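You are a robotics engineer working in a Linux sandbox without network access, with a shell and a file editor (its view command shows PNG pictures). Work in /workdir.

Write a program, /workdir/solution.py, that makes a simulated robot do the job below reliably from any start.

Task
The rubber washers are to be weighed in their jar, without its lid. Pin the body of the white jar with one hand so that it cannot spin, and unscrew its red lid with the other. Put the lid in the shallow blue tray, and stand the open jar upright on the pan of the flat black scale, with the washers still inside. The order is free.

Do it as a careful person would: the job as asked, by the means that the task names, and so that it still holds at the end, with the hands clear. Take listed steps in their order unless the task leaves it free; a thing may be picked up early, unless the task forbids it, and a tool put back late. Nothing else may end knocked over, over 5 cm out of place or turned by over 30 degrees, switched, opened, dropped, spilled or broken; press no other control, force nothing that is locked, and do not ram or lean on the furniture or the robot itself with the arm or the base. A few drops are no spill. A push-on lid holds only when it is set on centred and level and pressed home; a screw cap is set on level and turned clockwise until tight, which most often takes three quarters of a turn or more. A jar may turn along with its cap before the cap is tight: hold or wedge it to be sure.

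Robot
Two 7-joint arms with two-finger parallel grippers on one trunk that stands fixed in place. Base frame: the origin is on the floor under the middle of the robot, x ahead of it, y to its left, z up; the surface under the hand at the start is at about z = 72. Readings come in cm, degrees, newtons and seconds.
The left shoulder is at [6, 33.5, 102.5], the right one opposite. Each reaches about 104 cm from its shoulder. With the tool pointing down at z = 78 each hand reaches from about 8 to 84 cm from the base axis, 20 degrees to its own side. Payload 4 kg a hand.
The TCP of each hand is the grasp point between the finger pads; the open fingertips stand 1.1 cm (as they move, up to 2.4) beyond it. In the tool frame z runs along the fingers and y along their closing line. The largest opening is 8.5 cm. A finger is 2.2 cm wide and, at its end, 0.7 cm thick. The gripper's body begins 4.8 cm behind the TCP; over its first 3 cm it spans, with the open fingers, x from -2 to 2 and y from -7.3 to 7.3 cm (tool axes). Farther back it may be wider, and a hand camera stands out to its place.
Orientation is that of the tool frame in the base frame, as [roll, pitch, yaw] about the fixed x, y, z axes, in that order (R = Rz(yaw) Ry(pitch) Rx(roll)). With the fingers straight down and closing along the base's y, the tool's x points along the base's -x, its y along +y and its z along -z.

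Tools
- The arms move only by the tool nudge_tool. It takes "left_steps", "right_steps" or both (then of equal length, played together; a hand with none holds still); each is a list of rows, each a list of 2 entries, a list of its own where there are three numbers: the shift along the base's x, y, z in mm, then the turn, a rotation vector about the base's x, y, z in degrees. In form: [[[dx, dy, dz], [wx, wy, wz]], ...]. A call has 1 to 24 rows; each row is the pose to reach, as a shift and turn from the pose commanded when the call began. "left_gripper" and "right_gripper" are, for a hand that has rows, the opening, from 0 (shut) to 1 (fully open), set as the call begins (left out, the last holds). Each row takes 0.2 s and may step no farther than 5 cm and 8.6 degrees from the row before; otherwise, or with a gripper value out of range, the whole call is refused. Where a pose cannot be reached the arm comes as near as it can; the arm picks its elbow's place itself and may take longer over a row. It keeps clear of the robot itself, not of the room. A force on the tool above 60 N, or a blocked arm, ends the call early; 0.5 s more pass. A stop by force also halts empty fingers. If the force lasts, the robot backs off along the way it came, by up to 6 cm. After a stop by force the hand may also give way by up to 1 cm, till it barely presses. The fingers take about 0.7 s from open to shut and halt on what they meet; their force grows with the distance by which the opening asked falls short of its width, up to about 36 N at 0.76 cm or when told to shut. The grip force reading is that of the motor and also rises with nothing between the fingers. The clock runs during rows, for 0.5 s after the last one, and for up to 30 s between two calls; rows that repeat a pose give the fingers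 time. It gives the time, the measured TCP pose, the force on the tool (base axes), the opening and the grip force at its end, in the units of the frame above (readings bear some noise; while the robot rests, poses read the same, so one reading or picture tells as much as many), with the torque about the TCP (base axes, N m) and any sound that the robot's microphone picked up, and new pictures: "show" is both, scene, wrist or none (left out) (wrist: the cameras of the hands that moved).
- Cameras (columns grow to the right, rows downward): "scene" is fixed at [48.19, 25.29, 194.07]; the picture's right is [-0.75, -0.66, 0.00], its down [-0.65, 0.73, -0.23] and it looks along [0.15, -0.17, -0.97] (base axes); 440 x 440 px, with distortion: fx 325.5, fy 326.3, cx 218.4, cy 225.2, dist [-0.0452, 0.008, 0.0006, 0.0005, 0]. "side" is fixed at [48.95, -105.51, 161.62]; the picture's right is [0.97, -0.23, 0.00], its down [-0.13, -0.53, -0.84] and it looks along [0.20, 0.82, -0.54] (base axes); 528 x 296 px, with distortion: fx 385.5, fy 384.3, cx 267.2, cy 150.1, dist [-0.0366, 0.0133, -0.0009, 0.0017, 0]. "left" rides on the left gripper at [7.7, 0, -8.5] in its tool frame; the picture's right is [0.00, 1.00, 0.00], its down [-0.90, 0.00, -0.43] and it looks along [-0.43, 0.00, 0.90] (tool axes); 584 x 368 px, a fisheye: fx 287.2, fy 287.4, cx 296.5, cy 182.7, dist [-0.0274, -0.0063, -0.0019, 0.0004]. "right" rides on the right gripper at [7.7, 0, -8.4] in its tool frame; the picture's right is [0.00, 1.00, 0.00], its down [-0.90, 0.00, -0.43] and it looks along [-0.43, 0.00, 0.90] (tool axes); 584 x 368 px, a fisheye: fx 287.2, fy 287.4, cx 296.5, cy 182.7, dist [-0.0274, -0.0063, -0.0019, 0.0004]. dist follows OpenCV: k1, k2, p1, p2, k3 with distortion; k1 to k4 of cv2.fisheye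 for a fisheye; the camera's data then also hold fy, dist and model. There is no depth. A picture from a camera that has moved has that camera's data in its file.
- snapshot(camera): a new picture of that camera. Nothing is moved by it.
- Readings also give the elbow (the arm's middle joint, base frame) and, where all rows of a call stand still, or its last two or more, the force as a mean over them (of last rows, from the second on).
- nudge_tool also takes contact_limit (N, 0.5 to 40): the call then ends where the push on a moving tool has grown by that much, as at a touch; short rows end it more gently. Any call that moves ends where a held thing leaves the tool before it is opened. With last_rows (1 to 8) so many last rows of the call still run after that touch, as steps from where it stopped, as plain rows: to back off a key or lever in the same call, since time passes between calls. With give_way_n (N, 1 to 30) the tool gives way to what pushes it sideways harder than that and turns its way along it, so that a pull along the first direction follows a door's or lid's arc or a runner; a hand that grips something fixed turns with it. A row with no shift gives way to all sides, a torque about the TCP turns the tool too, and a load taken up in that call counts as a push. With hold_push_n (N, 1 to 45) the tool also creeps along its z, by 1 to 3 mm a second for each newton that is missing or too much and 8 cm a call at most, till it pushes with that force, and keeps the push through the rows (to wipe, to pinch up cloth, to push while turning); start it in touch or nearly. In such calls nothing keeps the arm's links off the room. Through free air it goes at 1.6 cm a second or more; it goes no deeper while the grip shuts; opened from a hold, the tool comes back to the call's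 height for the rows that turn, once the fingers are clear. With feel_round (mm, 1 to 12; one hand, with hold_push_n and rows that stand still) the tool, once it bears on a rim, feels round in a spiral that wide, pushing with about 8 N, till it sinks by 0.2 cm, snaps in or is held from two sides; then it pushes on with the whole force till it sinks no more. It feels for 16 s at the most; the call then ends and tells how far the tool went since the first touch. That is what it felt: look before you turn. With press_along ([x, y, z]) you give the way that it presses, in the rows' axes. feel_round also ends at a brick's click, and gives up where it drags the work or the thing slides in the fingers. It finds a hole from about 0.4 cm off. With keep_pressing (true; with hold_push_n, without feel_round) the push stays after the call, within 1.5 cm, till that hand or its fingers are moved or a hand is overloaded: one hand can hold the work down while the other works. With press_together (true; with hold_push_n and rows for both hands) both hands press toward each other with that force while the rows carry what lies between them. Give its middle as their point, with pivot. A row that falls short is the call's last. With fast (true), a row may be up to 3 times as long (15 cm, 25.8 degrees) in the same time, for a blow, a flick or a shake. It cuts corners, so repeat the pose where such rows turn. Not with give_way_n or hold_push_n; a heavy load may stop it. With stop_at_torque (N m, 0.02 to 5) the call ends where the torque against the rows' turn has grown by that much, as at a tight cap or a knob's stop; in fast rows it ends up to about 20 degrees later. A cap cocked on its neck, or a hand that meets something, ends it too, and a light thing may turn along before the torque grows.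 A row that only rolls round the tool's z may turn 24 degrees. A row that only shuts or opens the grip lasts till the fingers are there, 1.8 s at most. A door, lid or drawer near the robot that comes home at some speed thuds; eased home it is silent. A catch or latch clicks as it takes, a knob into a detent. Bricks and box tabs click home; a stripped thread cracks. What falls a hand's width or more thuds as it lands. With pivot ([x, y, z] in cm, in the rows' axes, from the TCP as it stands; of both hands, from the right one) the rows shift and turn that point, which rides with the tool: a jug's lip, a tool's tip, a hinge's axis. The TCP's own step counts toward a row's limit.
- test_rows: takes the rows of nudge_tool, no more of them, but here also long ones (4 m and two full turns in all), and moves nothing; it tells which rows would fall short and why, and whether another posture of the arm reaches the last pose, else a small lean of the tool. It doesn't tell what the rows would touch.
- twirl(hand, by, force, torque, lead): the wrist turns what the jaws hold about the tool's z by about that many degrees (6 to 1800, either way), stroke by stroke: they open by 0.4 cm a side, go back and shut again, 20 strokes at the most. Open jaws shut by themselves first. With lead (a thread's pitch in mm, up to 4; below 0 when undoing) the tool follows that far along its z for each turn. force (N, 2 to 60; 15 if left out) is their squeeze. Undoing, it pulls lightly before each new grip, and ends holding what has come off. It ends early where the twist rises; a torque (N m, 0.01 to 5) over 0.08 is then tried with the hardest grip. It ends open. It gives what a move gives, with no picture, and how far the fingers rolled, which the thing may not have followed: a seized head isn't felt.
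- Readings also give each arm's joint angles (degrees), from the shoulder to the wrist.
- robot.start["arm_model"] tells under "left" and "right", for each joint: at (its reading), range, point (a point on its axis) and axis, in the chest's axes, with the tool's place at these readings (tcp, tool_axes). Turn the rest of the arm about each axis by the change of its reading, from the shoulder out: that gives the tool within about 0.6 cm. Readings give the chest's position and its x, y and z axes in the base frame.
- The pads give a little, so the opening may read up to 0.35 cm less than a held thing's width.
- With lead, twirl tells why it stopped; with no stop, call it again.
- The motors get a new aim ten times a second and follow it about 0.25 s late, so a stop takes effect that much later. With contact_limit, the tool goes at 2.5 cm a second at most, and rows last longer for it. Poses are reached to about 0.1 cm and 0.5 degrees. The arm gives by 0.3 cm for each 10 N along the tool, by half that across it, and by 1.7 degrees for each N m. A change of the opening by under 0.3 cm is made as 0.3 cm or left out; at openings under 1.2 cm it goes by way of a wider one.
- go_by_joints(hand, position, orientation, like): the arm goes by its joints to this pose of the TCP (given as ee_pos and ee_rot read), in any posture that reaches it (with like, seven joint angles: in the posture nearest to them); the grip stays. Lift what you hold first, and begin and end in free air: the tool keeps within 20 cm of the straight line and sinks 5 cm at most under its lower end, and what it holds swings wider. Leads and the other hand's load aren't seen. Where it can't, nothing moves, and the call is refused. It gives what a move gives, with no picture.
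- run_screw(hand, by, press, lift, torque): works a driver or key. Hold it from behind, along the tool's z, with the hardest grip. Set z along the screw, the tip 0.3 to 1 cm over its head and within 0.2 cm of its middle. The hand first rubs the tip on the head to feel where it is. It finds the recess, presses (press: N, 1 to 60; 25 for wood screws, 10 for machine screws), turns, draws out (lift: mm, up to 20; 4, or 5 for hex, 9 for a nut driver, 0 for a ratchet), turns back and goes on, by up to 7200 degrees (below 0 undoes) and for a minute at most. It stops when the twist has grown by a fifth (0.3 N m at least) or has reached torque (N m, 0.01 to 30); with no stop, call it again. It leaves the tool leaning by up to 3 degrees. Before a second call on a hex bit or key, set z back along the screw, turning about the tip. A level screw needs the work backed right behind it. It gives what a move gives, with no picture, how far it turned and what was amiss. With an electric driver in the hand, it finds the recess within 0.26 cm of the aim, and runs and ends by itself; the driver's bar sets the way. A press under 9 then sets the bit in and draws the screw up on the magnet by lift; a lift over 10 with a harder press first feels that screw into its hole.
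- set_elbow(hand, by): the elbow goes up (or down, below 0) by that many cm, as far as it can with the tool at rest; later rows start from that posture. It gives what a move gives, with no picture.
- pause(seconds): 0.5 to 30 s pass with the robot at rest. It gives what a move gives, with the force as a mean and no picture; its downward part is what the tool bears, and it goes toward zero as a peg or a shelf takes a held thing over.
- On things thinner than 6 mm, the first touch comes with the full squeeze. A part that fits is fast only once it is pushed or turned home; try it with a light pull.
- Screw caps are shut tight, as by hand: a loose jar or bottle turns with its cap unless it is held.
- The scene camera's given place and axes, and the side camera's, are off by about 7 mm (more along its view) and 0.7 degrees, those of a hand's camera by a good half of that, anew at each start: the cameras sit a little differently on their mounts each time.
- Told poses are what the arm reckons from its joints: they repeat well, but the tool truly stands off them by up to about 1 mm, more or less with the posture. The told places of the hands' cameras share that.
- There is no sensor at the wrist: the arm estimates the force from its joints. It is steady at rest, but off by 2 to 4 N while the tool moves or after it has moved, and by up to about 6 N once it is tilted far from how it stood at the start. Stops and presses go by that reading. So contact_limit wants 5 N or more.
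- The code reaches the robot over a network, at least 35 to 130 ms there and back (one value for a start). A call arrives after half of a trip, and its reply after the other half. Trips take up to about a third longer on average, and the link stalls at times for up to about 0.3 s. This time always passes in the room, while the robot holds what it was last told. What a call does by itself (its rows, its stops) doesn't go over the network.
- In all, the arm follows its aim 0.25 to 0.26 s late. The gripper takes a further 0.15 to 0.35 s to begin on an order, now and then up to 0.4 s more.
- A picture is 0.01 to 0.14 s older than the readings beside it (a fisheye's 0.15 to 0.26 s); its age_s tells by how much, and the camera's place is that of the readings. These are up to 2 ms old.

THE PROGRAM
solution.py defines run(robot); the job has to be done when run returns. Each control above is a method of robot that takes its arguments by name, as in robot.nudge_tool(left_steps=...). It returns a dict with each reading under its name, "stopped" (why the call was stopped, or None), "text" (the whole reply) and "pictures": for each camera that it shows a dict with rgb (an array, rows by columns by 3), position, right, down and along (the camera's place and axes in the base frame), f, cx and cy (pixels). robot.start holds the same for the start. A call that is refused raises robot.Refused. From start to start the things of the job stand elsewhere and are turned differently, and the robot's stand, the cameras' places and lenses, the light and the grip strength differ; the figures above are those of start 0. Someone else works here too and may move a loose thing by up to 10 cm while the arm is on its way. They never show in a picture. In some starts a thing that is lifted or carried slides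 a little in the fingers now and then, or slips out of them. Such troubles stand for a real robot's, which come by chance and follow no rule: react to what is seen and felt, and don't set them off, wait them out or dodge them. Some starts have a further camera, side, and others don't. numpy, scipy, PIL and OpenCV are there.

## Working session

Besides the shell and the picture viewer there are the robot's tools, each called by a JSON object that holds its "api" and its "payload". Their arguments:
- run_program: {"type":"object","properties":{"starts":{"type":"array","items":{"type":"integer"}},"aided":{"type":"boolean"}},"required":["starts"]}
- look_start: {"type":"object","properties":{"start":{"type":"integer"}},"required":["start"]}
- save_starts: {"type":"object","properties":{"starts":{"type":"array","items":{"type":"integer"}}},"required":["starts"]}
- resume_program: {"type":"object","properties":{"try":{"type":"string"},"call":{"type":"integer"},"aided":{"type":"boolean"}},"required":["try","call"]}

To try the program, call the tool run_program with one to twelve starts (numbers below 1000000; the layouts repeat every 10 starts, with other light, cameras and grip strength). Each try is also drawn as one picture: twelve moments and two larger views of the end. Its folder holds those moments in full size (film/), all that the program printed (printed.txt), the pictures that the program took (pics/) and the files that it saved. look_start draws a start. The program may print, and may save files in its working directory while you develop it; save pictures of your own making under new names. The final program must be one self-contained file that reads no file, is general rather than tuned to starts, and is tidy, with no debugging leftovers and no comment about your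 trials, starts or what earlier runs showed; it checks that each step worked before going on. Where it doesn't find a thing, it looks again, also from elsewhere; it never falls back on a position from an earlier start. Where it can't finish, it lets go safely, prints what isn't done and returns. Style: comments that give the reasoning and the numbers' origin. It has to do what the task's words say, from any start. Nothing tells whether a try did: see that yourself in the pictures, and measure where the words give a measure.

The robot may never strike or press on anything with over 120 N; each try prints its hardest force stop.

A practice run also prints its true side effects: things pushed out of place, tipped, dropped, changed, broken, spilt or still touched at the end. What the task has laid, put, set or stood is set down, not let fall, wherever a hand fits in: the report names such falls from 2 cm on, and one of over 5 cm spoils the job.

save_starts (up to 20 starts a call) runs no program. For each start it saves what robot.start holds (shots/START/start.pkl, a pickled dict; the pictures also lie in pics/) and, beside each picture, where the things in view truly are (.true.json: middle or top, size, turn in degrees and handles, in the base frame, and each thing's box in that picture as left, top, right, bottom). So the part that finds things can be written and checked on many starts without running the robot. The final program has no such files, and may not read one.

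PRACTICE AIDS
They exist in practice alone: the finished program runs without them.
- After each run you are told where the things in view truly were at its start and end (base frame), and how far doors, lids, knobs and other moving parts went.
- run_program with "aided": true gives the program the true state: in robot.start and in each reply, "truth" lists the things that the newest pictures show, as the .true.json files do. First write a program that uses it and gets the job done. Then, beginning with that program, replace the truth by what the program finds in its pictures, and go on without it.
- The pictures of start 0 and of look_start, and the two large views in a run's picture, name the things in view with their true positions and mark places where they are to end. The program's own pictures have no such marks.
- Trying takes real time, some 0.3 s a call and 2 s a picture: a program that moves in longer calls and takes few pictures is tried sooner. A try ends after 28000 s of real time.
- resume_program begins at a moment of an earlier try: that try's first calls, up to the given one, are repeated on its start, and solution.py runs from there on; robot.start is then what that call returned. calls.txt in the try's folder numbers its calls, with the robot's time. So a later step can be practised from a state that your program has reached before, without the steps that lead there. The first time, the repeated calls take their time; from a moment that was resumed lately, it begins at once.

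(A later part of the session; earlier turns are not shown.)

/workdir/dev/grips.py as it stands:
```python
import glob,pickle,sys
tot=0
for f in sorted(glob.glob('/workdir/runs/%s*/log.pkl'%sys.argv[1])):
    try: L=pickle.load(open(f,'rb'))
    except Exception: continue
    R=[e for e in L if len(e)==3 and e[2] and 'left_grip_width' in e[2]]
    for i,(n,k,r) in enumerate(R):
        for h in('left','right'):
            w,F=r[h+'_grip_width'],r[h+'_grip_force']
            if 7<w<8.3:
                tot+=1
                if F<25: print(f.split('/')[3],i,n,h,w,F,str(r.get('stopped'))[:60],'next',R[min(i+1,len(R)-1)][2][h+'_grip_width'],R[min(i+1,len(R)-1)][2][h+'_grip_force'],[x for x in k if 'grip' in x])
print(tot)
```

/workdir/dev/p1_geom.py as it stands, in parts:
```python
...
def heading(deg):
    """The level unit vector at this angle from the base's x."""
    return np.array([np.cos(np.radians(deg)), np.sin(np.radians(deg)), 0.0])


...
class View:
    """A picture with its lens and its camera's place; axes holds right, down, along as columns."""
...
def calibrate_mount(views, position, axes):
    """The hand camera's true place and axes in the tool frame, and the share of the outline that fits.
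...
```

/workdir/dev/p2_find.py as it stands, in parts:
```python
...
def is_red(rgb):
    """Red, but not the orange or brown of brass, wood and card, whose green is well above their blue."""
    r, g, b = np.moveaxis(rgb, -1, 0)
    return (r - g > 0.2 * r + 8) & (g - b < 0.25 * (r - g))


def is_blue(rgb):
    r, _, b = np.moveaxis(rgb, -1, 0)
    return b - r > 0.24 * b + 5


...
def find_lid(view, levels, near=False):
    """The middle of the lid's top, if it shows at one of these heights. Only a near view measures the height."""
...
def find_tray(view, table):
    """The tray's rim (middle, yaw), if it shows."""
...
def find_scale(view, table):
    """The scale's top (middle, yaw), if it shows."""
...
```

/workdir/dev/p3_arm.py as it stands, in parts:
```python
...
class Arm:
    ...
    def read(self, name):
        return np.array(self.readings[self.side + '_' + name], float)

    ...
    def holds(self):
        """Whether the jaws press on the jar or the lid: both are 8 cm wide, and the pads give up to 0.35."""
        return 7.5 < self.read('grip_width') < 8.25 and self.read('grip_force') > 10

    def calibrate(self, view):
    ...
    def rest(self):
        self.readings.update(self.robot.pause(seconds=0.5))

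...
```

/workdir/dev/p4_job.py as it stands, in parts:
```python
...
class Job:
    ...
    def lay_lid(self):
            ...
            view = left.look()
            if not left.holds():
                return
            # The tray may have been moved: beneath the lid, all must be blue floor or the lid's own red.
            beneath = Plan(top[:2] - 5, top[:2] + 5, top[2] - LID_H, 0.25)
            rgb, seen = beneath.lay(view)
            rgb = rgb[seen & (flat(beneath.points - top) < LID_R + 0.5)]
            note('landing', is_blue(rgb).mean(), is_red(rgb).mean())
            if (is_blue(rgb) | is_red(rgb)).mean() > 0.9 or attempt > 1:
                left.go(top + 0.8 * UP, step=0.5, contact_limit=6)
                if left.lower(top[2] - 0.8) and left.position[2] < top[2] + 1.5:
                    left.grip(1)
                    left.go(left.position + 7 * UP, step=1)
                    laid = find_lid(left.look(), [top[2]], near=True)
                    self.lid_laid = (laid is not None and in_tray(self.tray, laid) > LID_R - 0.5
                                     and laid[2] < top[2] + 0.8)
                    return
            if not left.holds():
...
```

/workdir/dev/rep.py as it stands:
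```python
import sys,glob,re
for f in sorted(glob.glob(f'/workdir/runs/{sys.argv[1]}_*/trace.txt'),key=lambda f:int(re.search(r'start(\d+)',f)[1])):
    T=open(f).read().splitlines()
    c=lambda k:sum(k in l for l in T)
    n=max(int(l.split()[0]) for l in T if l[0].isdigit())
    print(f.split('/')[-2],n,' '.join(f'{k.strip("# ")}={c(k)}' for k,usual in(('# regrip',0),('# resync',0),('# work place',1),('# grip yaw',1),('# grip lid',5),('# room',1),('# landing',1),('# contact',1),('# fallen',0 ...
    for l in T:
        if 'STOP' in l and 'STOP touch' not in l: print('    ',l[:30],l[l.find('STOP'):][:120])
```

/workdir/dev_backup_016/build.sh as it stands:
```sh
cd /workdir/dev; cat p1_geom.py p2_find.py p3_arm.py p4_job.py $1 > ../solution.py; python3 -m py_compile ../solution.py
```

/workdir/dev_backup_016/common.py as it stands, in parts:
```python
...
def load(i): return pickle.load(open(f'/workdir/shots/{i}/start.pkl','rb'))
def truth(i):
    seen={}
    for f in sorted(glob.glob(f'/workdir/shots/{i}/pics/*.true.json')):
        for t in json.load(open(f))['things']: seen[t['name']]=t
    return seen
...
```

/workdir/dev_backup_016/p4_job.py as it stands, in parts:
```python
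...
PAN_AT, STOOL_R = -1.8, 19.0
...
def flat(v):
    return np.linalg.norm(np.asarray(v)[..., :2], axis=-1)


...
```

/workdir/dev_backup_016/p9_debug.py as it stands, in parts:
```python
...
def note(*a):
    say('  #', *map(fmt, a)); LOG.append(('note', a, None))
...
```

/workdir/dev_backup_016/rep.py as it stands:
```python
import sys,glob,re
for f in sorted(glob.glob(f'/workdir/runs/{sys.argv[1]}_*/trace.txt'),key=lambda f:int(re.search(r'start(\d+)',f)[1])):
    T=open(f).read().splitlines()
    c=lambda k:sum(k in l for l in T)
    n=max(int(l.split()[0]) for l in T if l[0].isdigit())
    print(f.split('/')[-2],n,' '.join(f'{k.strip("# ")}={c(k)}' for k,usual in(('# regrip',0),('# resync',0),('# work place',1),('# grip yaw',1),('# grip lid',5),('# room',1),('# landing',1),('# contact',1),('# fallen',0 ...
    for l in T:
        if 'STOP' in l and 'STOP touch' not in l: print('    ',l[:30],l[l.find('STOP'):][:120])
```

```bash
cd /workdir/dev; python3 - <<'E'
def edit(f,pairs):
    s=open(f).read()
    for a,b in pairs:
        assert s.count(a)==1,(a,s.count(a)); s=s.replace(a,b)
    open(f,'w').write(s)
edit('p3_arm.py',[("""        return 7.5 < self.read('grip_width') < 8.25 and self.read('grip_force') > 10
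""","""        for _ in range(2):
            if not 7.5 < self.read('grip_width') < 8.25:
                break
            if self.read('grip_force') > 10:
                return True
            self.rest()  # Either the force reading has dropped out for a moment, or empty jaws are still closing.
        return False
""")])
edit('p4_job.py',[("""            if (is_blue(rgb) | is_red(rgb)).mean() > 0.9 or attempt > 1:
""","""            bare = (is_blue(rgb) | is_red(rgb)).mean() > 0.9 or attempt > 1  # In the end, touch decides.
            if bare and flat(left.position - top) < 1:
""")])
E
cat > t_all.py <<'E'
from replay import *
from multiprocessing import Pool
cv2.setNumThreads(1)
def one(i):
    s=load(i); T=truth(i); o={}; cal={}
    for c in ('scene','side','right','left'):
        if c not in s['pictures']: o[c]=[np.nan]*3; continue
        v=View(s['pictures'][c])
        if c in('left','right'):
            R=Rotation.from_euler('xyz',s[c+'_ee_rot'],degrees=True).as_matrix(); p=np.array(s[c+'_ee_pos'])
            pos,ax,f=calibrate_mount([v],(v.position-p)@R,R.T@v.axes); cal[c]=(f,*(pos-(v.position-p)@R)); v=View(s['pictures'][c],p+R@pos,R@ax)
        l=find_lid(v,[80.3]); t=find_tray(v,72); sc=find_scale(v,72)
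        pan=np.array(T['kitchen scale pan']['top'])
        o[c]=[np.nan if l is None else np.linalg.norm(l[:2]-T['washer jar']['centre'][:2]), np.nan if t is None else np.linalg.norm(t[:2]-T['stock tray']['centre'][:2]), np.nan if sc is None else np.linalg.norm((sc[:3]+PAN_AT*heading(sc[3])-pan)[:2])]
    return o,cal
if __name__=='__main__':
    R,C=zip(*Pool(2).map(one,range(40)))
    for c in R[0]:
        a=np.array([r[c] for r in R]); print(c,'found',(~np.isnan(a)).sum(0),'mean',np.nanmean(a,0).round(2),'max',np.nanmax(a,0).round(2))
    print('none w/o side',[[i for i,r in enumerate(R) if all(np.isnan(r[c][k]) for c in('scene','left','right'))] for k in range(3)])
    for h in('left','right'):
        A=np.array([c[h] for c in C]); print(h,'fits',np.sort(A[:,0])[:8].round(2),'min',A[:,1:].min(0).round(2),'max',A[:,1:].max(0).round(2))
E
time OMP_NUM_THREADS=1 python3 t_all.py 2>&1 | grep -v Warn
```

```text
scene found [40 40 39] mean [1.26 1.36 1.26] max [2.33 2.7  2.3 ]
side found [40 40 38] mean [0.85 0.94 0.91] max [2.99 4.26 2.12]
right found [33 36 26] mean [0.21 0.55 0.39] max [0.45 1.3  1.  ]
left found [31 40 24] mean [0.2  0.39 0.81] max [0.59 1.04 1.47]
none w/o side [[], [], []]
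left fits [0.84 0.86 0.88 0.89 0.89 0.89 0.89 0.92] min [-1.04 -0.53 -0.62] max [0.69 0.33 1.29]
right fits [0.58 0.58 0.69 0.74 0.74 0.74 0.76 0.77] min [-0.78 -0.67 -1.01] max [0.71 0.55 0.75]
real	2m42.844s
user	4m55.324s
sys	0m18.815s
```

```bash
cd /workdir/dev; sh build.sh p9_debug.py; cat > final.sh <<'E'
cd /workdir/dev; cat p1_geom.py p2_find.py p3_arm.py p4_job.py | grep -v '^ *note(' > ../solution.py; python3 -m py_compile ../solution.py; grep -n "note(" ../solution.py; wc -l ../solution.py
E
```

```text
(no output)
```

{"api": "run_program", "payload": {"starts": [40,41,42,43,44,45,46,47,48,49]}}

```text
start 40: the program ran to its end; ended at 183 s after 119 calls; force stops 0; side effects: none; picture: runs/018_start40/film.png
truly, at the start (base frame, cm): washer jar middle [69.0, 0.0, 76.0], turned -70.0 degrees; washer jar lid middle [69.0, 0.0, 79.5], turned -70.0 degrees; stock tray middle [68.4, 41.7, 73.7], turned 50.0 degrees; kitchen scale pan top [85.8, -31.0, 83.8], turned -90.0 degrees; brass tap middle [54.3, -20.2, 73.4], turned -91.0 degrees; brass tap handle middle [58.4, -20.1, 73.0], turned to 0.0 degrees (shut 0.0, open 90.0); kitchen scale tare button middle [75.4, -36.5, 83.9], slid to -0.0 (shut 0.0, open 0.2); kitchen scale middle [84.0, -31.0, 82.9], turned -90.0 degrees; round-knob tap handle middle [53.5, 34.6, 73.7], turned to 0.0 degrees (shut 0.0, open 90.0); tee-handled tap handle middle [62.5, 28.0, 73.5], turned to 0.0 degrees (shut 0.0, open 90.0); round-knob tap middle [56.7, 37.6, 73.7], turned 132.0 degrees; tee-handled tap middle [66.4, 29.2, 73.8], turned 105.0 degrees; wooden footstool middle [85.8, -31.5, 77.0], turned -55.0 degrees
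truly, at the end (base frame, cm): washer jar middle [85.6, -30.3, 87.8], turned -128.0 degrees; washer jar lid middle [71.4, 52.0, 73.1], turned -89.0 degrees; stock tray middle [68.4, 41.7, 73.7], turned 50.0 degrees; kitchen scale pan top [85.8, -31.0, 83.8], turned -90.0 degrees; brass tap handle middle [58.4, -20.1, 73.0], turned to 0.0 degrees (shut 0.0, open 90.0); brass tap middle [54.3, -20.2, 73.4], turned -91.0 degrees; kitchen scale tare button middle [75.4, -36.5, 83.9], slid to -0.0 (shut 0.0, open 0.2); kitchen scale middle [84.0, -31.0, 82.9], turned -90.0 degrees; wooden footstool middle [85.8, -31.5, 77.0], turned -55.0 degrees; round-knob tap middle [56.7, 37.6, 73.7], turned 132.0 degrees; round-knob tap handle middle [53.5, 34.6, 73.7], turned to 0.0 degrees (shut 0.0, open 90.0); ball valve middle [63.0, 44.9, 74.1], turned 141.0 degrees; ball valve handle middle [61.1, 42.6, 73.3], turned to -0.0 degrees (shut 0.0, open 90.0); white cement pack middle [93.8, -10.5, 75.0]; tee-handled tap handle middle [62.5, 28.0, 73.5], turned to 0.0 degrees (shut 0.0, open 90.0); black-lever tap handle middle [68.9, 37.8, 73.2], turned to 0.0 degrees (shut 0.0, open 90.0)
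truly, parts that move: brass tap handle turns from 0 (shut) to 90 (open) degrees: 0 at the start, 0 to 0 on the way, 0 at the end; kitchen scale tare button slides from 0 (shut) to 2 (open) mm: -0 at the start, -0 to -0 on the way, -0 at the end; round-knob tap handle turns from 0 (shut) to 90 (open) degrees: 0 at the start, 0 to 0 on the way, 0 at the end; tee-handled tap handle turns from 0 (shut) to 90 (open) degrees: 0 at the start, 0 to 0 on the way, 0 at the end; ball valve handle turns from 0 (shut) to 90 (open) degrees: 0 at the start, 0 to 0 on the way, -0 at the end; black-lever tap handle turns from 0 (shut) to 90 (open) degrees: 0 at the start, 0 to 0 on the way, 0 at the end
The lid lies in the tray, and the open jar stands on the scale.

start 41: the program ran to its end; ended at 179 s after 114 calls; force stops 0; side effects: none; picture: runs/018_start41/film.png
truly, at the start (base frame, cm): washer jar middle [59.0, 5.0, 76.0], turned -70.0 degrees; washer jar lid middle [59.0, 5.0, 79.5], turned -70.0 degrees; stock tray middle [57.5, 50.0, 73.7], turned 89.0 degrees; kitchen scale pan top [75.8, -26.0, 83.8], turned -90.0 degrees; round-knob tap handle middle [50.5, 35.1, 73.7], turned to 0.0 degrees (shut 0.0, open 90.0); round-knob tap middle [51.1, 39.4, 73.7], turned 171.0 degrees; tee-handled tap handle middle [61.6, 35.7, 73.5], turned to 0.0 degrees (shut 0.0, open 90.0); ball valve handle middle [51.3, 46.0, 73.3], turned to 0.0 degrees (shut 0.0, open 90.0); tee-handled tap middle [63.9, 39.1, 73.8], turned 144.0 degrees; ball valve middle [51.3, 49.0, 74.1], turned -180.0 degrees; black-lever tap handle middle [60.3, 47.3, 73.2], turned to 0.0 degrees (shut 0.0, open 90.0); black-lever tap middle [63.9, 50.3, 73.6], turned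 153.0 degrees; brass tap middle [44.3, -15.2, 73.4], turned -91.0 degrees; brass tap handle middle [48.4, -15.1, 73.0], turned to 0.0 degrees (shut 0.0, open 90.0); kitchen scale tare button middle [65.4, -31.5, 83.9], slid to -0.0 (shut 0.0, open 0.2); kitchen scale middle [74.0, -26.0, 82.9], turned -90.0 degrees
truly, at the end (base frame, cm): washer jar middle [75.5, -25.5, 87.8], turned -122.0 degrees; washer jar lid middle [53.3, 59.8, 73.1], turned -160.0 degrees; stock tray middle [57.5, 50.0, 73.7], turned 89.0 degrees; kitchen scale pan top [75.8, -26.0, 83.8], turned -90.0 degrees; brass tap handle middle [48.4, -15.1, 73.0], turned to 0.0 degrees (shut 0.0, open 90.0); brass tap middle [44.3, -15.2, 73.4], turned -91.0 degrees; kitchen scale middle [74.0, -26.0, 82.9], turned -90.0 degrees; kitchen scale tare button middle [65.4, -31.5, 83.9], slid to -0.0 (shut 0.0, open 0.2); wooden footstool middle [75.8, -26.5, 77.0], turned -55.0 degrees; ball valve middle [51.3, 49.0, 74.1], turned -180.0 degrees; white cement pack middle [83.8, -5.5, 75.0]; ball valve handle middle [51.3, 46.0, 73.3], turned to -0.0 degrees (shut 0.0, open 90.0); round-knob tap middle [51.1, 39.4, 73.7], turned 171.0 degrees; round-knob tap handle middle [50.5, 35.1, 73.7], turned to 0.0 degrees (shut 0.0, open 90.0); black-lever tap handle middle [60.3, 47.3, 73.2], turned to 0.0 degrees (shut 0.0, open 90.0); black-lever tap middle [63.9, 50.3, 73.6], turned 153.0 degrees
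truly, parts that move: round-knob tap handle turns from 0 (shut) to 90 (open) degrees: 0 at the start, 0 to 0 on the way, 0 at the end; tee-handled tap handle turns from 0 (shut) to 90 (open) degrees: 0 at the start, 0 to 0 on the way, 0 at the end; ball valve handle turns from 0 (shut) to 90 (open) degrees: 0 at the start, 0 to 0 on the way, -0 at the end; black-lever tap handle turns from 0 (shut) to 90 (open) degrees: 0 at the start, 0 to 0 on the way, 0 at the end; brass tap handle turns from 0 (shut) to 90 (open) degrees: 0 at the start, 0 to 0 on the way, 0 at the end; kitchen scale tare button slides from 0 (shut) to 2 (open) mm: -0 at the start, -0 to -0 on the way, -0 at the end
The lid lies in the tray, and the open jar stands on the scale.

start 42: the program ran to its end; ended at 193 s after 128 calls; force stops 0; side effects: none; picture: runs/018_start42/film.png
truly, at the start (base frame, cm): washer jar middle [64.0, -5.0, 76.0], turned -70.0 degrees; washer jar lid middle [64.0, -5.0, 79.5], turned -70.0 degrees; stock tray middle [55.5, 22.8, 73.7], turned 170.0 degrees; kitchen scale pan top [80.8, -36.0, 83.8], turned -90.0 degrees; brass tap middle [49.3, -25.2, 73.4], turned -91.0 degrees; brass tap handle middle [53.4, -25.1, 73.0], turned to 0.0 degrees (shut 0.0, open 90.0); ball valve middle [55.4, 16.5, 74.1], turned -99.0 degrees; kitchen scale tare button middle [70.4, -41.5, 83.9], slid to -0.0 (shut 0.0, open 0.2); ball valve handle middle [58.4, 16.0, 73.3], turned to 0.0 degrees (shut 0.0, open 90.0); black-lever tap handle middle [58.6, 25.1, 73.2], turned to 0.0 degrees (shut 0.0, open 90.0); round-knob tap middle [64.9, 14.7, 73.7], turned -108.0 degrees; black-lever tap middle [56.2, 29.1, 73.6], turned -127.0 degrees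; kitchen scale middle [79.0, -36.0, 82.9], turned -90.0 degrees; round-knob tap handle middle [69.1, 13.5, 73.7], turned to 0.0 degrees (shut 0.0, open 90.0); tee-handled tap middle [67.3, 27.3, 73.8], turned -135.0 degrees; wooden footstool middle [80.8, -36.5, 77.0], turned -55.0 degrees
truly, at the end (base frame, cm): washer jar middle [80.7, -35.7, 87.8], turned -131.0 degrees; washer jar lid middle [45.5, 20.2, 73.1], turned -139.0 degrees; stock tray middle [55.5, 22.8, 73.7], turned 170.0 degrees; kitchen scale pan top [80.8, -36.0, 83.8], turned -90.0 degrees; brass tap handle middle [53.4, -25.1, 73.0], turned to 0.0 degrees (shut 0.0, open 90.0); brass tap middle [49.3, -25.2, 73.4], turned -91.0 degrees; kitchen scale tare button middle [70.4, -41.5, 83.9], slid to -0.0 (shut 0.0, open 0.2); kitchen scale middle [79.0, -36.0, 82.9], turned -90.0 degrees; rubber washer middle [79.5, -37.1, 84.3], turned -131.0 degrees; rubber washer middle [82.1, -36.9, 84.3], turned -131.0 degrees; wooden footstool middle [80.8, -36.5, 77.0], turned -55.0 degrees; white cement pack middle [88.8, -15.5, 75.0]; ball valve middle [55.4, 16.5, 74.1], turned -99.0 degrees; black-lever tap middle [56.2, 29.1, 73.6], turned -127.0 degrees; black-lever tap handle middle [58.6, 25.1, 73.2], turned to 0.0 degrees (shut 0.0, open 90.0); round-knob tap handle middle [69.1, 13.5, 73.7], turned to 0.0 degrees (shut 0.0, open 90.0)
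truly, parts that move: brass tap handle turns from 0 (shut) to 90 (open) degrees: 0 at the start, 0 to 0 on the way, 0 at the end; kitchen scale tare button slides from 0 (shut) to 2 (open) mm: -0 at the start, -0 to -0 on the way, -0 at the end; ball valve handle turns from 0 (shut) to 90 (open) degrees: 0 at the start, 0 to 0 on the way, 0 at the end; black-lever tap handle turns from 0 (shut) to 90 (open) degrees: 0 at the start, 0 to 0 on the way, 0 at the end; round-knob tap handle turns from 0 (shut) to 90 (open) degrees: 0 at the start, 0 to 0 on the way, 0 at the end; tee-handled tap handle turns from 0 (shut) to 90 (open) degrees: 0 at the start, 0 to 0 on the way, 0 at the end
The lid lies in the tray, and the open jar stands on the scale.

start 43: the program ran to its end; ended at 233 s after 160 calls; force stops 0; side effects: none; picture: runs/018_start43/film.png
truly, at the start (base frame, cm): washer jar middle [69.0, -5.0, 76.0], turned -70.0 degrees; washer jar lid middle [69.0, -5.0, 79.5], turned -70.0 degrees; stock tray middle [77.5, 24.5, 73.7], turned 175.0 degrees; kitchen scale pan top [85.8, -36.0, 83.8], turned -90.0 degrees; brass tap middle [54.3, -25.2, 73.4], turned -91.0 degrees; brass tap handle middle [58.4, -25.1, 73.0], turned to 0.0 degrees (shut 0.0, open 90.0); kitchen scale tare button middle [75.4, -41.5, 83.9], slid to -0.0 (shut 0.0, open 0.2); kitchen scale middle [84.0, -36.0, 82.9], turned -90.0 degrees
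truly, at the end (base frame, cm): washer jar middle [85.7, -35.5, 87.8], turned -132.0 degrees; washer jar lid middle [67.7, 21.5, 73.1], turned -137.0 degrees; stock tray middle [77.5, 24.5, 73.7], turned 175.0 degrees; kitchen scale pan top [85.8, -36.0, 83.8], turned -90.0 degrees; brass tap handle middle [58.4, -25.1, 73.0], turned to 0.0 degrees (shut 0.0, open 90.0); brass tap middle [54.3, -25.2, 73.4], turned -91.0 degrees; kitchen scale tare button middle [75.4, -41.5, 83.9], slid to -0.0 (shut 0.0, open 0.2); kitchen scale middle [84.0, -36.0, 82.9], turned -90.0 degrees; rubber washer middle [84.4, -36.9, 84.3], turned -132.0 degrees; rubber washer middle [87.0, -36.7, 84.3], turned -132.0 degrees; wooden footstool middle [85.8, -36.5, 77.0], turned -55.0 degrees; white cement pack middle [93.8, -15.5, 75.0]; ball valve middle [78.0, 18.2, 74.1], turned -94.0 degrees; black-lever tap middle [77.7, 30.9, 73.6], turned -122.0 degrees; black-lever tap handle middle [80.4, 27.1, 73.2], turned to 0.0 degrees (shut 0.0, open 90.0); ball valve handle middle [81.0, 18.0, 73.3], turned to -0.0 degrees (shut 0.0, open 90.0)
truly, parts that move: brass tap handle turns from 0 (shut) to 90 (open) degrees: 0 at the start, 0 to 0 on the way, 0 at the end; kitchen scale tare button slides from 0 (shut) to 2 (open) mm: -0 at the start, -0 to -0 on the way, -0 at the end; black-lever tap handle turns from 0 (shut) to 90 (open) degrees: 0 at the start, 0 to 0 on the way, 0 at the end; ball valve handle turns from 0 (shut) to 90 (open) degrees: 0 at the start, 0 to 0 on the way, -0 at the end; tee-handled tap handle turns from 0 (shut) to 90 (open) degrees: 0 at the start, 0 to 0 on the way, 0 at the end; round-knob tap handle turns from 0 (shut) to 90 (open) degrees: 0 at the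 start, 0 to 0 on the way, 0 at the end
The lid lies in the tray, and the open jar stands on the scale.

start 44: the program ran to its end; ended at 181 s after 119 calls; force stops 0; side effects: none; picture: runs/018_start44/film.png
truly, at the start (base frame, cm): washer jar middle [64.0, 0.0, 76.0], turned -70.0 degrees; washer jar lid middle [64.0, 0.0, 79.5], turned -70.0 degrees; stock tray middle [69.7, 30.4, 73.7], turned -91.0 degrees; kitchen scale pan top [80.8, -31.0, 83.8], turned -90.0 degrees; brass tap middle [49.3, -20.2, 73.4], turned -91.0 degrees; brass tap handle middle [53.4, -20.1, 73.0], turned to 0.0 degrees (shut 0.0, open 90.0); kitchen scale tare button middle [70.4, -36.5, 83.9], slid to -0.0 (shut 0.0, open 0.2); kitchen scale middle [79.0, -31.0, 82.9], turned -90.0 degrees; wooden footstool middle [80.8, -31.5, 77.0], turned -55.0 degrees; black-lever tap middle [63.3, 30.1, 73.6], turned -28.0 degrees
truly, at the end (base frame, cm): washer jar middle [80.7, -30.9, 87.8], turned -128.0 degrees; washer jar lid middle [73.8, 20.9, 73.1], turned -111.0 degrees; stock tray middle [69.7, 30.4, 73.7], turned -91.0 degrees; kitchen scale pan top [80.8, -31.0, 83.8], turned -90.0 degrees; brass tap handle middle [53.4, -20.1, 73.0], turned to 0.0 degrees (shut 0.0, open 90.0); brass tap middle [49.3, -20.2, 73.4], turned -91.0 degrees; rubber washer middle [79.2, -29.9, 84.3], turned -128.0 degrees; kitchen scale tare button middle [70.4, -36.5, 83.9], slid to -0.0 (shut 0.0, open 0.2); kitchen scale middle [79.0, -31.0, 82.9], turned -90.0 degrees; rubber washer middle [81.7, -29.4, 84.3], turned -128.0 degrees; rubber washer middle [79.6, -32.3, 84.3], turned -128.0 degrees; rubber washer middle [82.2, -31.9, 84.3], turned -128.0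 degrees; wooden footstool middle [80.8, -31.5, 77.0], turned -55.0 degrees; black-lever tap middle [63.3, 30.1, 73.6], turned -28.0 degrees; black-lever tap handle middle [66.9, 33.1, 73.2], turned to 0.0 degrees (shut 0.0, open 90.0); white cement pack middle [88.8, -10.5, 75.0]
truly, parts that move: brass tap handle turns from 0 (shut) to 90 (open) degrees: 0 at the start, 0 to 0 on the way, 0 at the end; kitchen scale tare button slides from 0 (shut) to 2 (open) mm: -0 at the start, -0 to -0 on the way, -0 at the end; black-lever tap handle turns from 0 (shut) to 90 (open) degrees: 0 at the start, 0 to 0 on the way, 0 at the end; tee-handled tap handle turns from 0 (shut) to 90 (open) degrees: 0 at the start, 0 to 0 on the way, 0 at the end; ball valve handle turns from 0 (shut) to 90 (open) degrees: 0 at the start, 0 to 0 on the way, -0 at the end; round-knob tap handle turns from 0 (shut) to 90 (open) degrees: 0 at the start, 0 to 0 on the way, 0 at the end
The lid lies in the tray, and the open jar stands on the scale.

start 45: the program ran to its end; ended at 182 s after 119 calls; force stops 0; side effects: none; picture: runs/018_start45/film.png
truly, at the start (base frame, cm): washer jar middle [64.0, 0.0, 76.0], turned -70.0 degrees; washer jar lid middle [64.0, 0.0, 79.5], turned -70.0 degrees; stock tray middle [63.2, 40.2, 73.7], turned -113.0 degrees; kitchen scale pan top [80.8, -31.0, 83.8], turned -90.0 degrees; brass tap middle [49.3, -20.2, 73.4], turned -91.0 degrees; brass tap handle middle [53.4, -20.1, 73.0], turned to 0.0 degrees (shut 0.0, open 90.0); kitchen scale tare button middle [70.4, -36.5, 83.9], slid to -0.0 (shut 0.0, open 0.2)
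truly, at the end (base frame, cm): washer jar middle [80.6, -31.0, 87.8], turned -127.0 degrees; washer jar lid middle [63.6, 30.0, 73.1], turned -148.0 degrees; stock tray middle [63.2, 40.2, 73.7], turned -113.0 degrees; kitchen scale pan top [80.8, -31.0, 83.8], turned -90.0 degrees; brass tap handle middle [53.4, -20.1, 73.0], turned to 0.0 degrees (shut 0.0, open 90.0); brass tap middle [49.3, -20.2, 73.4], turned -91.0 degrees; kitchen scale tare button middle [70.4, -36.5, 83.9], slid to -0.0 (shut 0.0, open 0.2); kitchen scale middle [79.0, -31.0, 82.9], turned -90.0 degrees; wooden footstool middle [80.8, -31.5, 77.0], turned -55.0 degrees; white cement pack middle [88.8, -10.5, 75.0]; black-lever tap middle [57.2, 42.3, 73.6], turned -49.0 degrees; black-lever tap handle middle [61.6, 43.8, 73.2], turned to 0.0 degrees (shut 0.0, open 90.0); tee-handled tap middle [61.4, 52.7, 73.8], turned -58.0 degrees; ball valve middle [69.4, 38.7, 74.1], turned -22.0 degrees; ball valve handle middle [70.5, 41.5, 73.3], turned to -0.0 degrees (shut 0.0, open 90.0); tee-handled tap handle middle [64.8, 55.0, 73.5], turned to 0.0 degrees (shut 0.0, open 90.0)
truly, parts that move: brass tap handle turns from 0 (shut) to 90 (open) degrees: 0 at the start, 0 to 0 on the way, 0 at the end; kitchen scale tare button slides from 0 (shut) to 2 (open) mm: -0 at the start, -0 to -0 on the way, -0 at the end; black-lever tap handle turns from 0 (shut) to 90 (open) degrees: 0 at the start, 0 to 0 on the way, 0 at the end; ball valve handle turns from 0 (shut) to 90 (open) degrees: 0 at the start, 0 to 0 on the way, -0 at the end; tee-handled tap handle turns from 0 (shut) to 90 (open) degrees: 0 at the start, 0 to 0 on the way, 0 at the end; round-knob tap handle turns from 0 (shut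) to 90 (open) degrees: 0 at the start, 0 to 0 on the way, 0 at the end
The lid lies in the tray, and the open jar stands on the scale.

start 46: the program ran to its end; ended at 184 s after 119 calls; force stops 0; side effects: none; picture: runs/018_start46/film.png
truly, at the start (base frame, cm): washer jar middle [64.0, 0.0, 76.0], turned -70.0 degrees; washer jar lid middle [64.0, 0.0, 79.5], turned -70.0 degrees; stock tray middle [70.4, 36.8, 73.7], turned 175.0 degrees; kitchen scale pan top [80.8, -31.0, 83.8], turned -90.0 degrees; brass tap middle [49.3, -20.2, 73.4], turned -91.0 degrees; brass tap handle middle [53.4, -20.1, 73.0], turned to 0.0 degrees (shut 0.0, open 90.0); kitchen scale tare button middle [70.4, -36.5, 83.9], slid to -0.0 (shut 0.0, open 0.2)
truly, at the end (base frame, cm): washer jar middle [80.3, -30.5, 87.8], turned -127.0 degrees; washer jar lid middle [60.9, 33.6, 73.1], turned -140.0 degrees; stock tray middle [70.4, 36.8, 73.7], turned 175.0 degrees; kitchen scale pan top [80.8, -31.0, 83.8], turned -90.0 degrees; brass tap handle middle [53.4, -20.1, 73.0], turned to 0.0 degrees (shut 0.0, open 90.0); brass tap middle [49.3, -20.2, 73.4], turned -91.0 degrees; kitchen scale tare button middle [70.4, -36.5, 83.9], slid to -0.0 (shut 0.0, open 0.2); kitchen scale middle [79.0, -31.0, 82.9], turned -90.0 degrees; rubber washer middle [79.2, -31.9, 84.3], turned -127.0 degrees; rubber washer middle [81.8, -31.5, 84.3], turned -127.0 degrees; wooden footstool middle [80.8, -31.5, 77.0], turned -55.0 degrees; white cement pack middle [88.8, -10.5, 75.0]; ball valve middle [70.9, 30.5, 74.1], turned -94.0 degrees; black-lever tap middle [70.5, 43.2, 73.6], turned -121.0 degrees; black-lever tap handle middle [73.3, 39.4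, 73.2], turned to 0.0 degrees (shut 0.0, open 90.0); ball valve handle middle [74.0, 30.3, 73.3], turned to -0.0 degrees (shut 0.0, open 90.0)
truly, parts that move: brass tap handle turns from 0 (shut) to 90 (open) degrees: 0 at the start, 0 to 0 on the way, 0 at the end; kitchen scale tare button slides from 0 (shut) to 2 (open) mm: -0 at the start, -0 to -0 on the way, -0 at the end; black-lever tap handle turns from 0 (shut) to 90 (open) degrees: 0 at the start, 0 to 0 on the way, 0 at the end; ball valve handle turns from 0 (shut) to 90 (open) degrees: 0 at the start, 0 to 0 on the way, -0 at the end; tee-handled tap handle turns from 0 (shut) to 90 (open) degrees: 0 at the start, 0 to 0 on the way, 0 at the end; round-knob tap handle turns from 0 (shut) to 90 (open) degrees: 0 at the start, 0 to 0 on the way, 0 at the end
The lid lies in the tray, and the open jar stands on the scale.

start 47: the program ran to its end; ended at 184 s after 119 calls; force stops 0; side effects: none; picture: runs/018_start47/film.png
truly, at the start (base frame, cm): washer jar middle [64.0, 5.0, 76.0], turned -70.0 degrees; washer jar lid middle [64.0, 5.0, 79.5], turned -70.0 degrees; stock tray middle [58.0, 36.3, 73.7], turned -5.0 degrees; kitchen scale pan top [80.8, -26.0, 83.8], turned -90.0 degrees; brass tap middle [49.3, -15.2, 73.4], turned -91.0 degrees; brass tap handle middle [53.4, -15.1, 73.0], turned to 0.0 degrees (shut 0.0, open 90.0); kitchen scale tare button middle [70.4, -31.5, 83.9], slid to -0.0 (shut 0.0, open 0.2); tee-handled tap middle [46.6, 30.7, 73.8], turned 50.0 degrees; tee-handled tap handle middle [43.4, 33.3, 73.5], turned to 0.0 degrees (shut 0.0, open 90.0); black-lever tap middle [57.9, 29.9, 73.6], turned 59.0 degrees; black-lever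 tap handle middle [55.1, 33.7, 73.2], turned to 0.0 degrees (shut 0.0, open 90.0); kitchen scale middle [79.0, -26.0, 82.9], turned -90.0 degrees
truly, at the end (base frame, cm): washer jar middle [80.6, -25.5, 87.8], turned -123.0 degrees; washer jar lid middle [68.2, 39.8, 73.1], turned -131.0 degrees; stock tray middle [58.0, 36.3, 73.7], turned -5.0 degrees; kitchen scale pan top [80.8, -26.0, 83.8], turned -90.0 degrees; brass tap handle middle [53.4, -15.1, 73.0], turned to 0.0 degrees (shut 0.0, open 90.0); brass tap middle [49.3, -15.2, 73.4], turned -91.0 degrees; kitchen scale tare button middle [70.4, -31.5, 83.9], slid to -0.0 (shut 0.0, open 0.2); kitchen scale middle [79.0, -26.0, 82.9], turned -90.0 degrees; rubber washer middle [79.6, -27.0, 84.3], turned -123.0 degrees; wooden footstool middle [80.8, -26.5, 77.0], turned -55.0 degrees; tee-handled tap middle [46.6, 30.7, 73.8], turned 50.0 degrees; tee-handled tap handle middle [43.4, 33.3, 73.5], turned to 0.0 degrees (shut 0.0, open 90.0); round-knob tap middle [47.9, 43.5, 73.7], turned 77.0 degrees; round-knob tap handle middle [43.6, 44.3, 73.7], turned to 0.0 degrees (shut 0.0, open 90.0); black-lever tap handle middle [55.1, 33.7, 73.2], turned to 0.0 degrees (shut 0.0, open 90.0); ball valve handle middle [54.5, 42.8, 73.3], turned to 0.0 degrees (shut 0.0, open 90.0)
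truly, parts that move: brass tap handle turns from 0 (shut) to 90 (open) degrees: 0 at the start, 0 to 0 on the way, 0 at the end; kitchen scale tare button slides from 0 (shut) to 2 (open) mm: -0 at the start, -0 to -0 on the way, -0 at the end; tee-handled tap handle turns from 0 (shut) to 90 (open) degrees: 0 at the start, 0 to 0 on the way, 0 at the end; black-lever tap handle turns from 0 (shut) to 90 (open) degrees: 0 at the start, 0 to 0 on the way, 0 at the end; round-knob tap handle turns from 0 (shut) to 90 (open) degrees: 0 at the start, 0 to 0 on the way, 0 at the end; ball valve handle turns from 0 (shut) to 90 (open) degrees: 0 at the start, 0 to 0 on the way, 0 at the end
The lid lies in the tray, and the open jar stands on the scale.

start 48: the program ran to its end; ended at 183 s after 119 calls; force stops 0; side effects: none; picture: runs/018_start48/film.png
truly, at the start (base frame, cm): washer jar middle [64.0, 0.0, 76.0], turned -70.0 degrees; washer jar lid middle [64.0, 0.0, 79.5], turned -70.0 degrees; stock tray middle [67.3, 42.1, 73.7], turned -108.0 degrees; kitchen scale pan top [80.8, -31.0, 83.8], turned -90.0 degrees; brass tap middle [49.3, -20.2, 73.4], turned -91.0 degrees; brass tap handle middle [53.4, -20.1, 73.0], turned to 0.0 degrees (shut 0.0, open 90.0); kitchen scale tare button middle [70.4, -36.5, 83.9], slid to -0.0 (shut 0.0, open 0.2); kitchen scale middle [79.0, -31.0, 82.9], turned -90.0 degrees; black-lever tap middle [61.1, 43.6, 73.6], turned -44.0 degrees; wooden footstool middle [80.8, -31.5, 77.0], turned -55.0 degrees; black-lever tap handle middle [65.4, 45.5, 73.2], turned to 0.0 degrees (shut 0.0, open 90.0); ball valve middle [73.6, 41.1, 74.1], turned -17.0 degrees
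truly, at the end (base frame, cm): washer jar middle [80.9, -30.9, 87.8], turned -127.0 degrees; washer jar lid middle [68.5, 32.1, 73.1], turned -129.0 degrees; stock tray middle [67.3, 42.1, 73.7], turned -108.0 degrees; kitchen scale pan top [80.8, -31.0, 83.8], turned -90.0 degrees; brass tap handle middle [53.4, -20.1, 73.0], turned to 0.0 degrees (shut 0.0, open 90.0); brass tap middle [49.3, -20.2, 73.4], turned -91.0 degrees; kitchen scale tare button middle [70.4, -36.5, 83.9], slid to -0.0 (shut 0.0, open 0.2); kitchen scale middle [79.0, -31.0, 82.9], turned -90.0 degrees; rubber washer middle [79.8, -32.3, 84.3], turned -128.0 degrees; wooden footstool middle [80.8, -31.5, 77.0], turned -55.0 degrees; black-lever tap middle [61.1, 43.6, 73.6], turned -44.0 degrees; white cement pack middle [88.8, -10.5, 75.0]; black-lever tap handle middle [65.4, 45.5, 73.2], turned to 0.0 degrees (shut 0.0, open 90.0); tee-handled tap middle [64.5, 54.4, 73.8], turned -53.0 degrees; ball valve middle [73.6, 41.1, 74.1], turned -17.0 degrees; ball valve handle middle [74.4, 44.0, 73.3], turned to -0.0 degrees (shut 0.0, open 90.0)
truly, parts that move: brass tap handle turns from 0 (shut) to 90 (open) degrees: 0 at the start, 0 to 0 on the way, 0 at the end; kitchen scale tare button slides from 0 (shut) to 2 (open) mm: -0 at the start, -0 to -0 on the way, -0 at the end; black-lever tap handle turns from 0 (shut) to 90 (open) degrees: 0 at the start, 0 to 0 on the way, 0 at the end; ball valve handle turns from 0 (shut) to 90 (open) degrees: 0 at the start, 0 to 0 on the way, -0 at the end; tee-handled tap handle turns from 0 (shut) to 90 (open) degrees: 0 at the start, 0 to 0 on the way, 0 at the end; round-knob tap handle turns from 0 (shut) to 90 (open) degrees: 0 at the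 start, 0 to 0 on the way, 0 at the end
The lid lies in the tray, and the open jar stands on the scale.

start 49: the program ran to its end; ended at 187 s after 119 calls; force stops 0; side effects: none; picture: runs/018_start49/film.png
truly, at the start (base frame, cm): washer jar middle [64.0, 0.0, 76.0], turned -70.0 degrees; washer jar lid middle [64.0, 0.0, 79.5], turned -70.0 degrees; stock tray middle [70.9, 28.6, 73.7], turned 85.0 degrees; kitchen scale pan top [80.8, -31.0, 83.8], turned -90.0 degrees; brass tap middle [49.3, -20.2, 73.4], turned -91.0 degrees; brass tap handle middle [53.4, -20.1, 73.0], turned to 0.0 degrees (shut 0.0, open 90.0)
truly, at the end (base frame, cm): washer jar middle [80.6, -30.4, 87.8], turned -123.0 degrees; washer jar lid middle [67.6, 38.3, 73.1], turned -126.0 degrees; stock tray middle [70.9, 28.6, 73.7], turned 85.0 degrees; kitchen scale pan top [80.8, -31.0, 83.8], turned -90.0 degrees; brass tap handle middle [53.4, -20.1, 73.0], turned to 0.0 degrees (shut 0.0, open 90.0); brass tap middle [49.3, -20.2, 73.4], turned -91.0 degrees; kitchen scale tare button middle [70.4, -36.5, 83.9], slid to -0.0 (shut 0.0, open 0.2); kitchen scale middle [79.0, -31.0, 82.9], turned -90.0 degrees; rubber washer middle [79.6, -31.9, 84.3], turned -123.0 degrees; rubber washer middle [82.2, -31.3, 84.3], turned -124.0 degrees; wooden footstool middle [80.8, -31.5, 77.0], turned -55.0 degrees; ball valve middle [64.6, 28.1, 74.1], turned 176.0 degrees; ball valve handle middle [64.4, 25.1, 73.3], turned to -0.0 degrees (shut 0.0, open 90.0); round-knob tap handle middle [62.9, 14.2, 73.7], turned to 0.0 degrees (shut 0.0, open 90.0); round-knob tap middle [63.7, 18.5, 73.7], turned 167.0 degrees; white cement pack middle [88.8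, -10.5, 75.0]
truly, parts that move: brass tap handle turns from 0 (shut) to 90 (open) degrees: 0 at the start, 0 to 0 on the way, 0 at the end; ball valve handle turns from 0 (shut) to 90 (open) degrees: 0 at the start, 0 to 0 on the way, -0 at the end; round-knob tap handle turns from 0 (shut) to 90 (open) degrees: 0 at the start, 0 to 0 on the way, 0 at the end; black-lever tap handle turns from 0 (shut) to 90 (open) degrees: 0 at the start, 0 to 0 on the way, 0 at the end; tee-handled tap handle turns from 0 (shut) to 90 (open) degrees: 0 at the start, 0 to 0 on the way, 0 at the end; kitchen scale tare button slides from 0 (shut) to 2 (open) mm: -0 at the start, -0 to -0 on the way, -0 at the end
The lid lies in the tray, and the open jar stands on the scale.
```

```bash
cd /workdir/dev; python3 rep.py 018; python3 grips.py 018; grep "#" ../runs/018_start43/trace.txt | cut -c1-100 | head -70; grep -h "# in hand" ../runs/018*/trace.txt | sort -k7 | awk '{print $NF}' | sort | head -3
```

```text
018_start40 115  ['True [-0.07, 0.24, 7.85]'] OK
018_start41 110  ['False [-0.2, 0.15, 7.92]'] OK
018_start42 124 work place=3 ['True [-0.02, -0.07, 8.0]'] OK
018_start43 156 regrip=1 resync=4 work place=3 grip yaw=3 EXTRA=8 ['True [0.03, 0.01, 7.82]'] OK
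018_start44 115  ['True [-0.06, -0.12, 8.08]'] OK
018_start45 115  ['True [-0.26, -0.26, 8.1]'] OK
018_start46 115  ['True [-0.43, 0.14, 7.95]'] OK
018_start47 115  ['True [-0.03, 0.12, 7.88]'] OK
018_start48 115  ['True [0.13, -0.17, 8.02]'] OK
018_start49 115  ['False [0.03, 0.13, 7.87]'] OK
1156
  # mount left [0.36, 0.01, -0.49] 0.96
  # mount right [0.32, 0.17, 0.1] 0.92
  # lid [68.85, -5.06, 80.3] 0.62 0.67
  # scale [83.47, -36.26, 83.8, 179.87] 0.88
  # tray [76.74, 24.12, 75.5, 174.65] 0.77 1.00
  # mount left [0.36, 0.03, -0.48] 1.00
  # tray [77.15, 24.61, 75.5, 174.96] 0.87 0.99
  # room 8.75
  # grip yaw 60.00
  # mount right [0.32, 0.16, 0.1] 1.00
  # lid [69.02, -5.03, 80.38] 0.98 0.97
  # lid [69.03, -4.99, 80.37] 0.98 0.99
  # lid [69.0, -5.03, 80.34] 0.98 0.96
  # work place [55.03, -0.99, 80.37]
  # pinned [55.07, -0.99, 80.8] [0.0, -0.0, 1.0] 0.96
  # work place [49.07, -12.99, 80.8]
  # pinned [49.09, -12.97, 80.55] [0.03, 0.04, 1.0] 0.96
  # regrip
  # resync 9.15 1.03
  # lid [48.91, -13.31, 80.4] 0.97 0.99
  # grip yaw 65.00
  # resync 0.28 67.59
  # resync 3.86 8.02
  # lid [48.73, -13.58, 80.53] 0.97 0.83
  # resync 4.76 5.53
  # lid [48.93, -13.2, 80.36] 0.98 0.78
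  # grip yaw 65.00
  # lid [48.89, -13.18, 80.43] 0.98 0.96
  # lid [48.88, -13.17, 80.42] 0.98 0.99
  # lid [48.87, -13.2, 80.4] 0.98 0.99
  # work place [48.88, -13.17, 80.42]
  # pinned [48.82, -13.15, 80.37] [0.0, -0.0, 1.0] 0.99
  # lid [48.87, -13.21, 80.4] 0.98 0.99
  # grip lid [48.87, -13.17, 80.33] 0.97 0.00
  # pull 0.33
  # grip lid [48.9, -13.16, 80.4] 0.99 0.00
  # pull 0.35
  # grip lid [48.88, -13.19, 80.47] 0.97 0.00
  # pull 0.31
  # grip lid [48.88, -13.18, 80.55] 0.97 0.00
  # pull 0.00
  # grip lid [48.87, -13.2, 80.63] 0.97 0.65
  # pull 0.00
  # pull 0.00
  # lid place [67.65, 21.11, 73.97]
  # landing 0.94 0.05
  # lid [67.67, 21.47, 73.91] 0.97 0.97
  # in hand [0.0, 0.06, -0.05] 0.99
  # scale [83.89, -35.6, 83.86, 182.0] 0.71
  # in hand [0.01, 0.0, -0.09] 0.97
  # in hand [0.05, -0.01, -0.06] 1.00
  # contact -0.12
  # scale [83.88, -35.54, 83.87, 182.5] 0.72
  # rim [85.71, -35.45, 91.69] 0.99 1.00
  # on pan True [0.03, 0.01, 7.82]
  # tray [77.13, 24.62, 75.57, 174.96] 0.85 0.99
  # lid [67.56, 21.57, 74.5] 0.96 1.00
0.90
0.96
0.96
```

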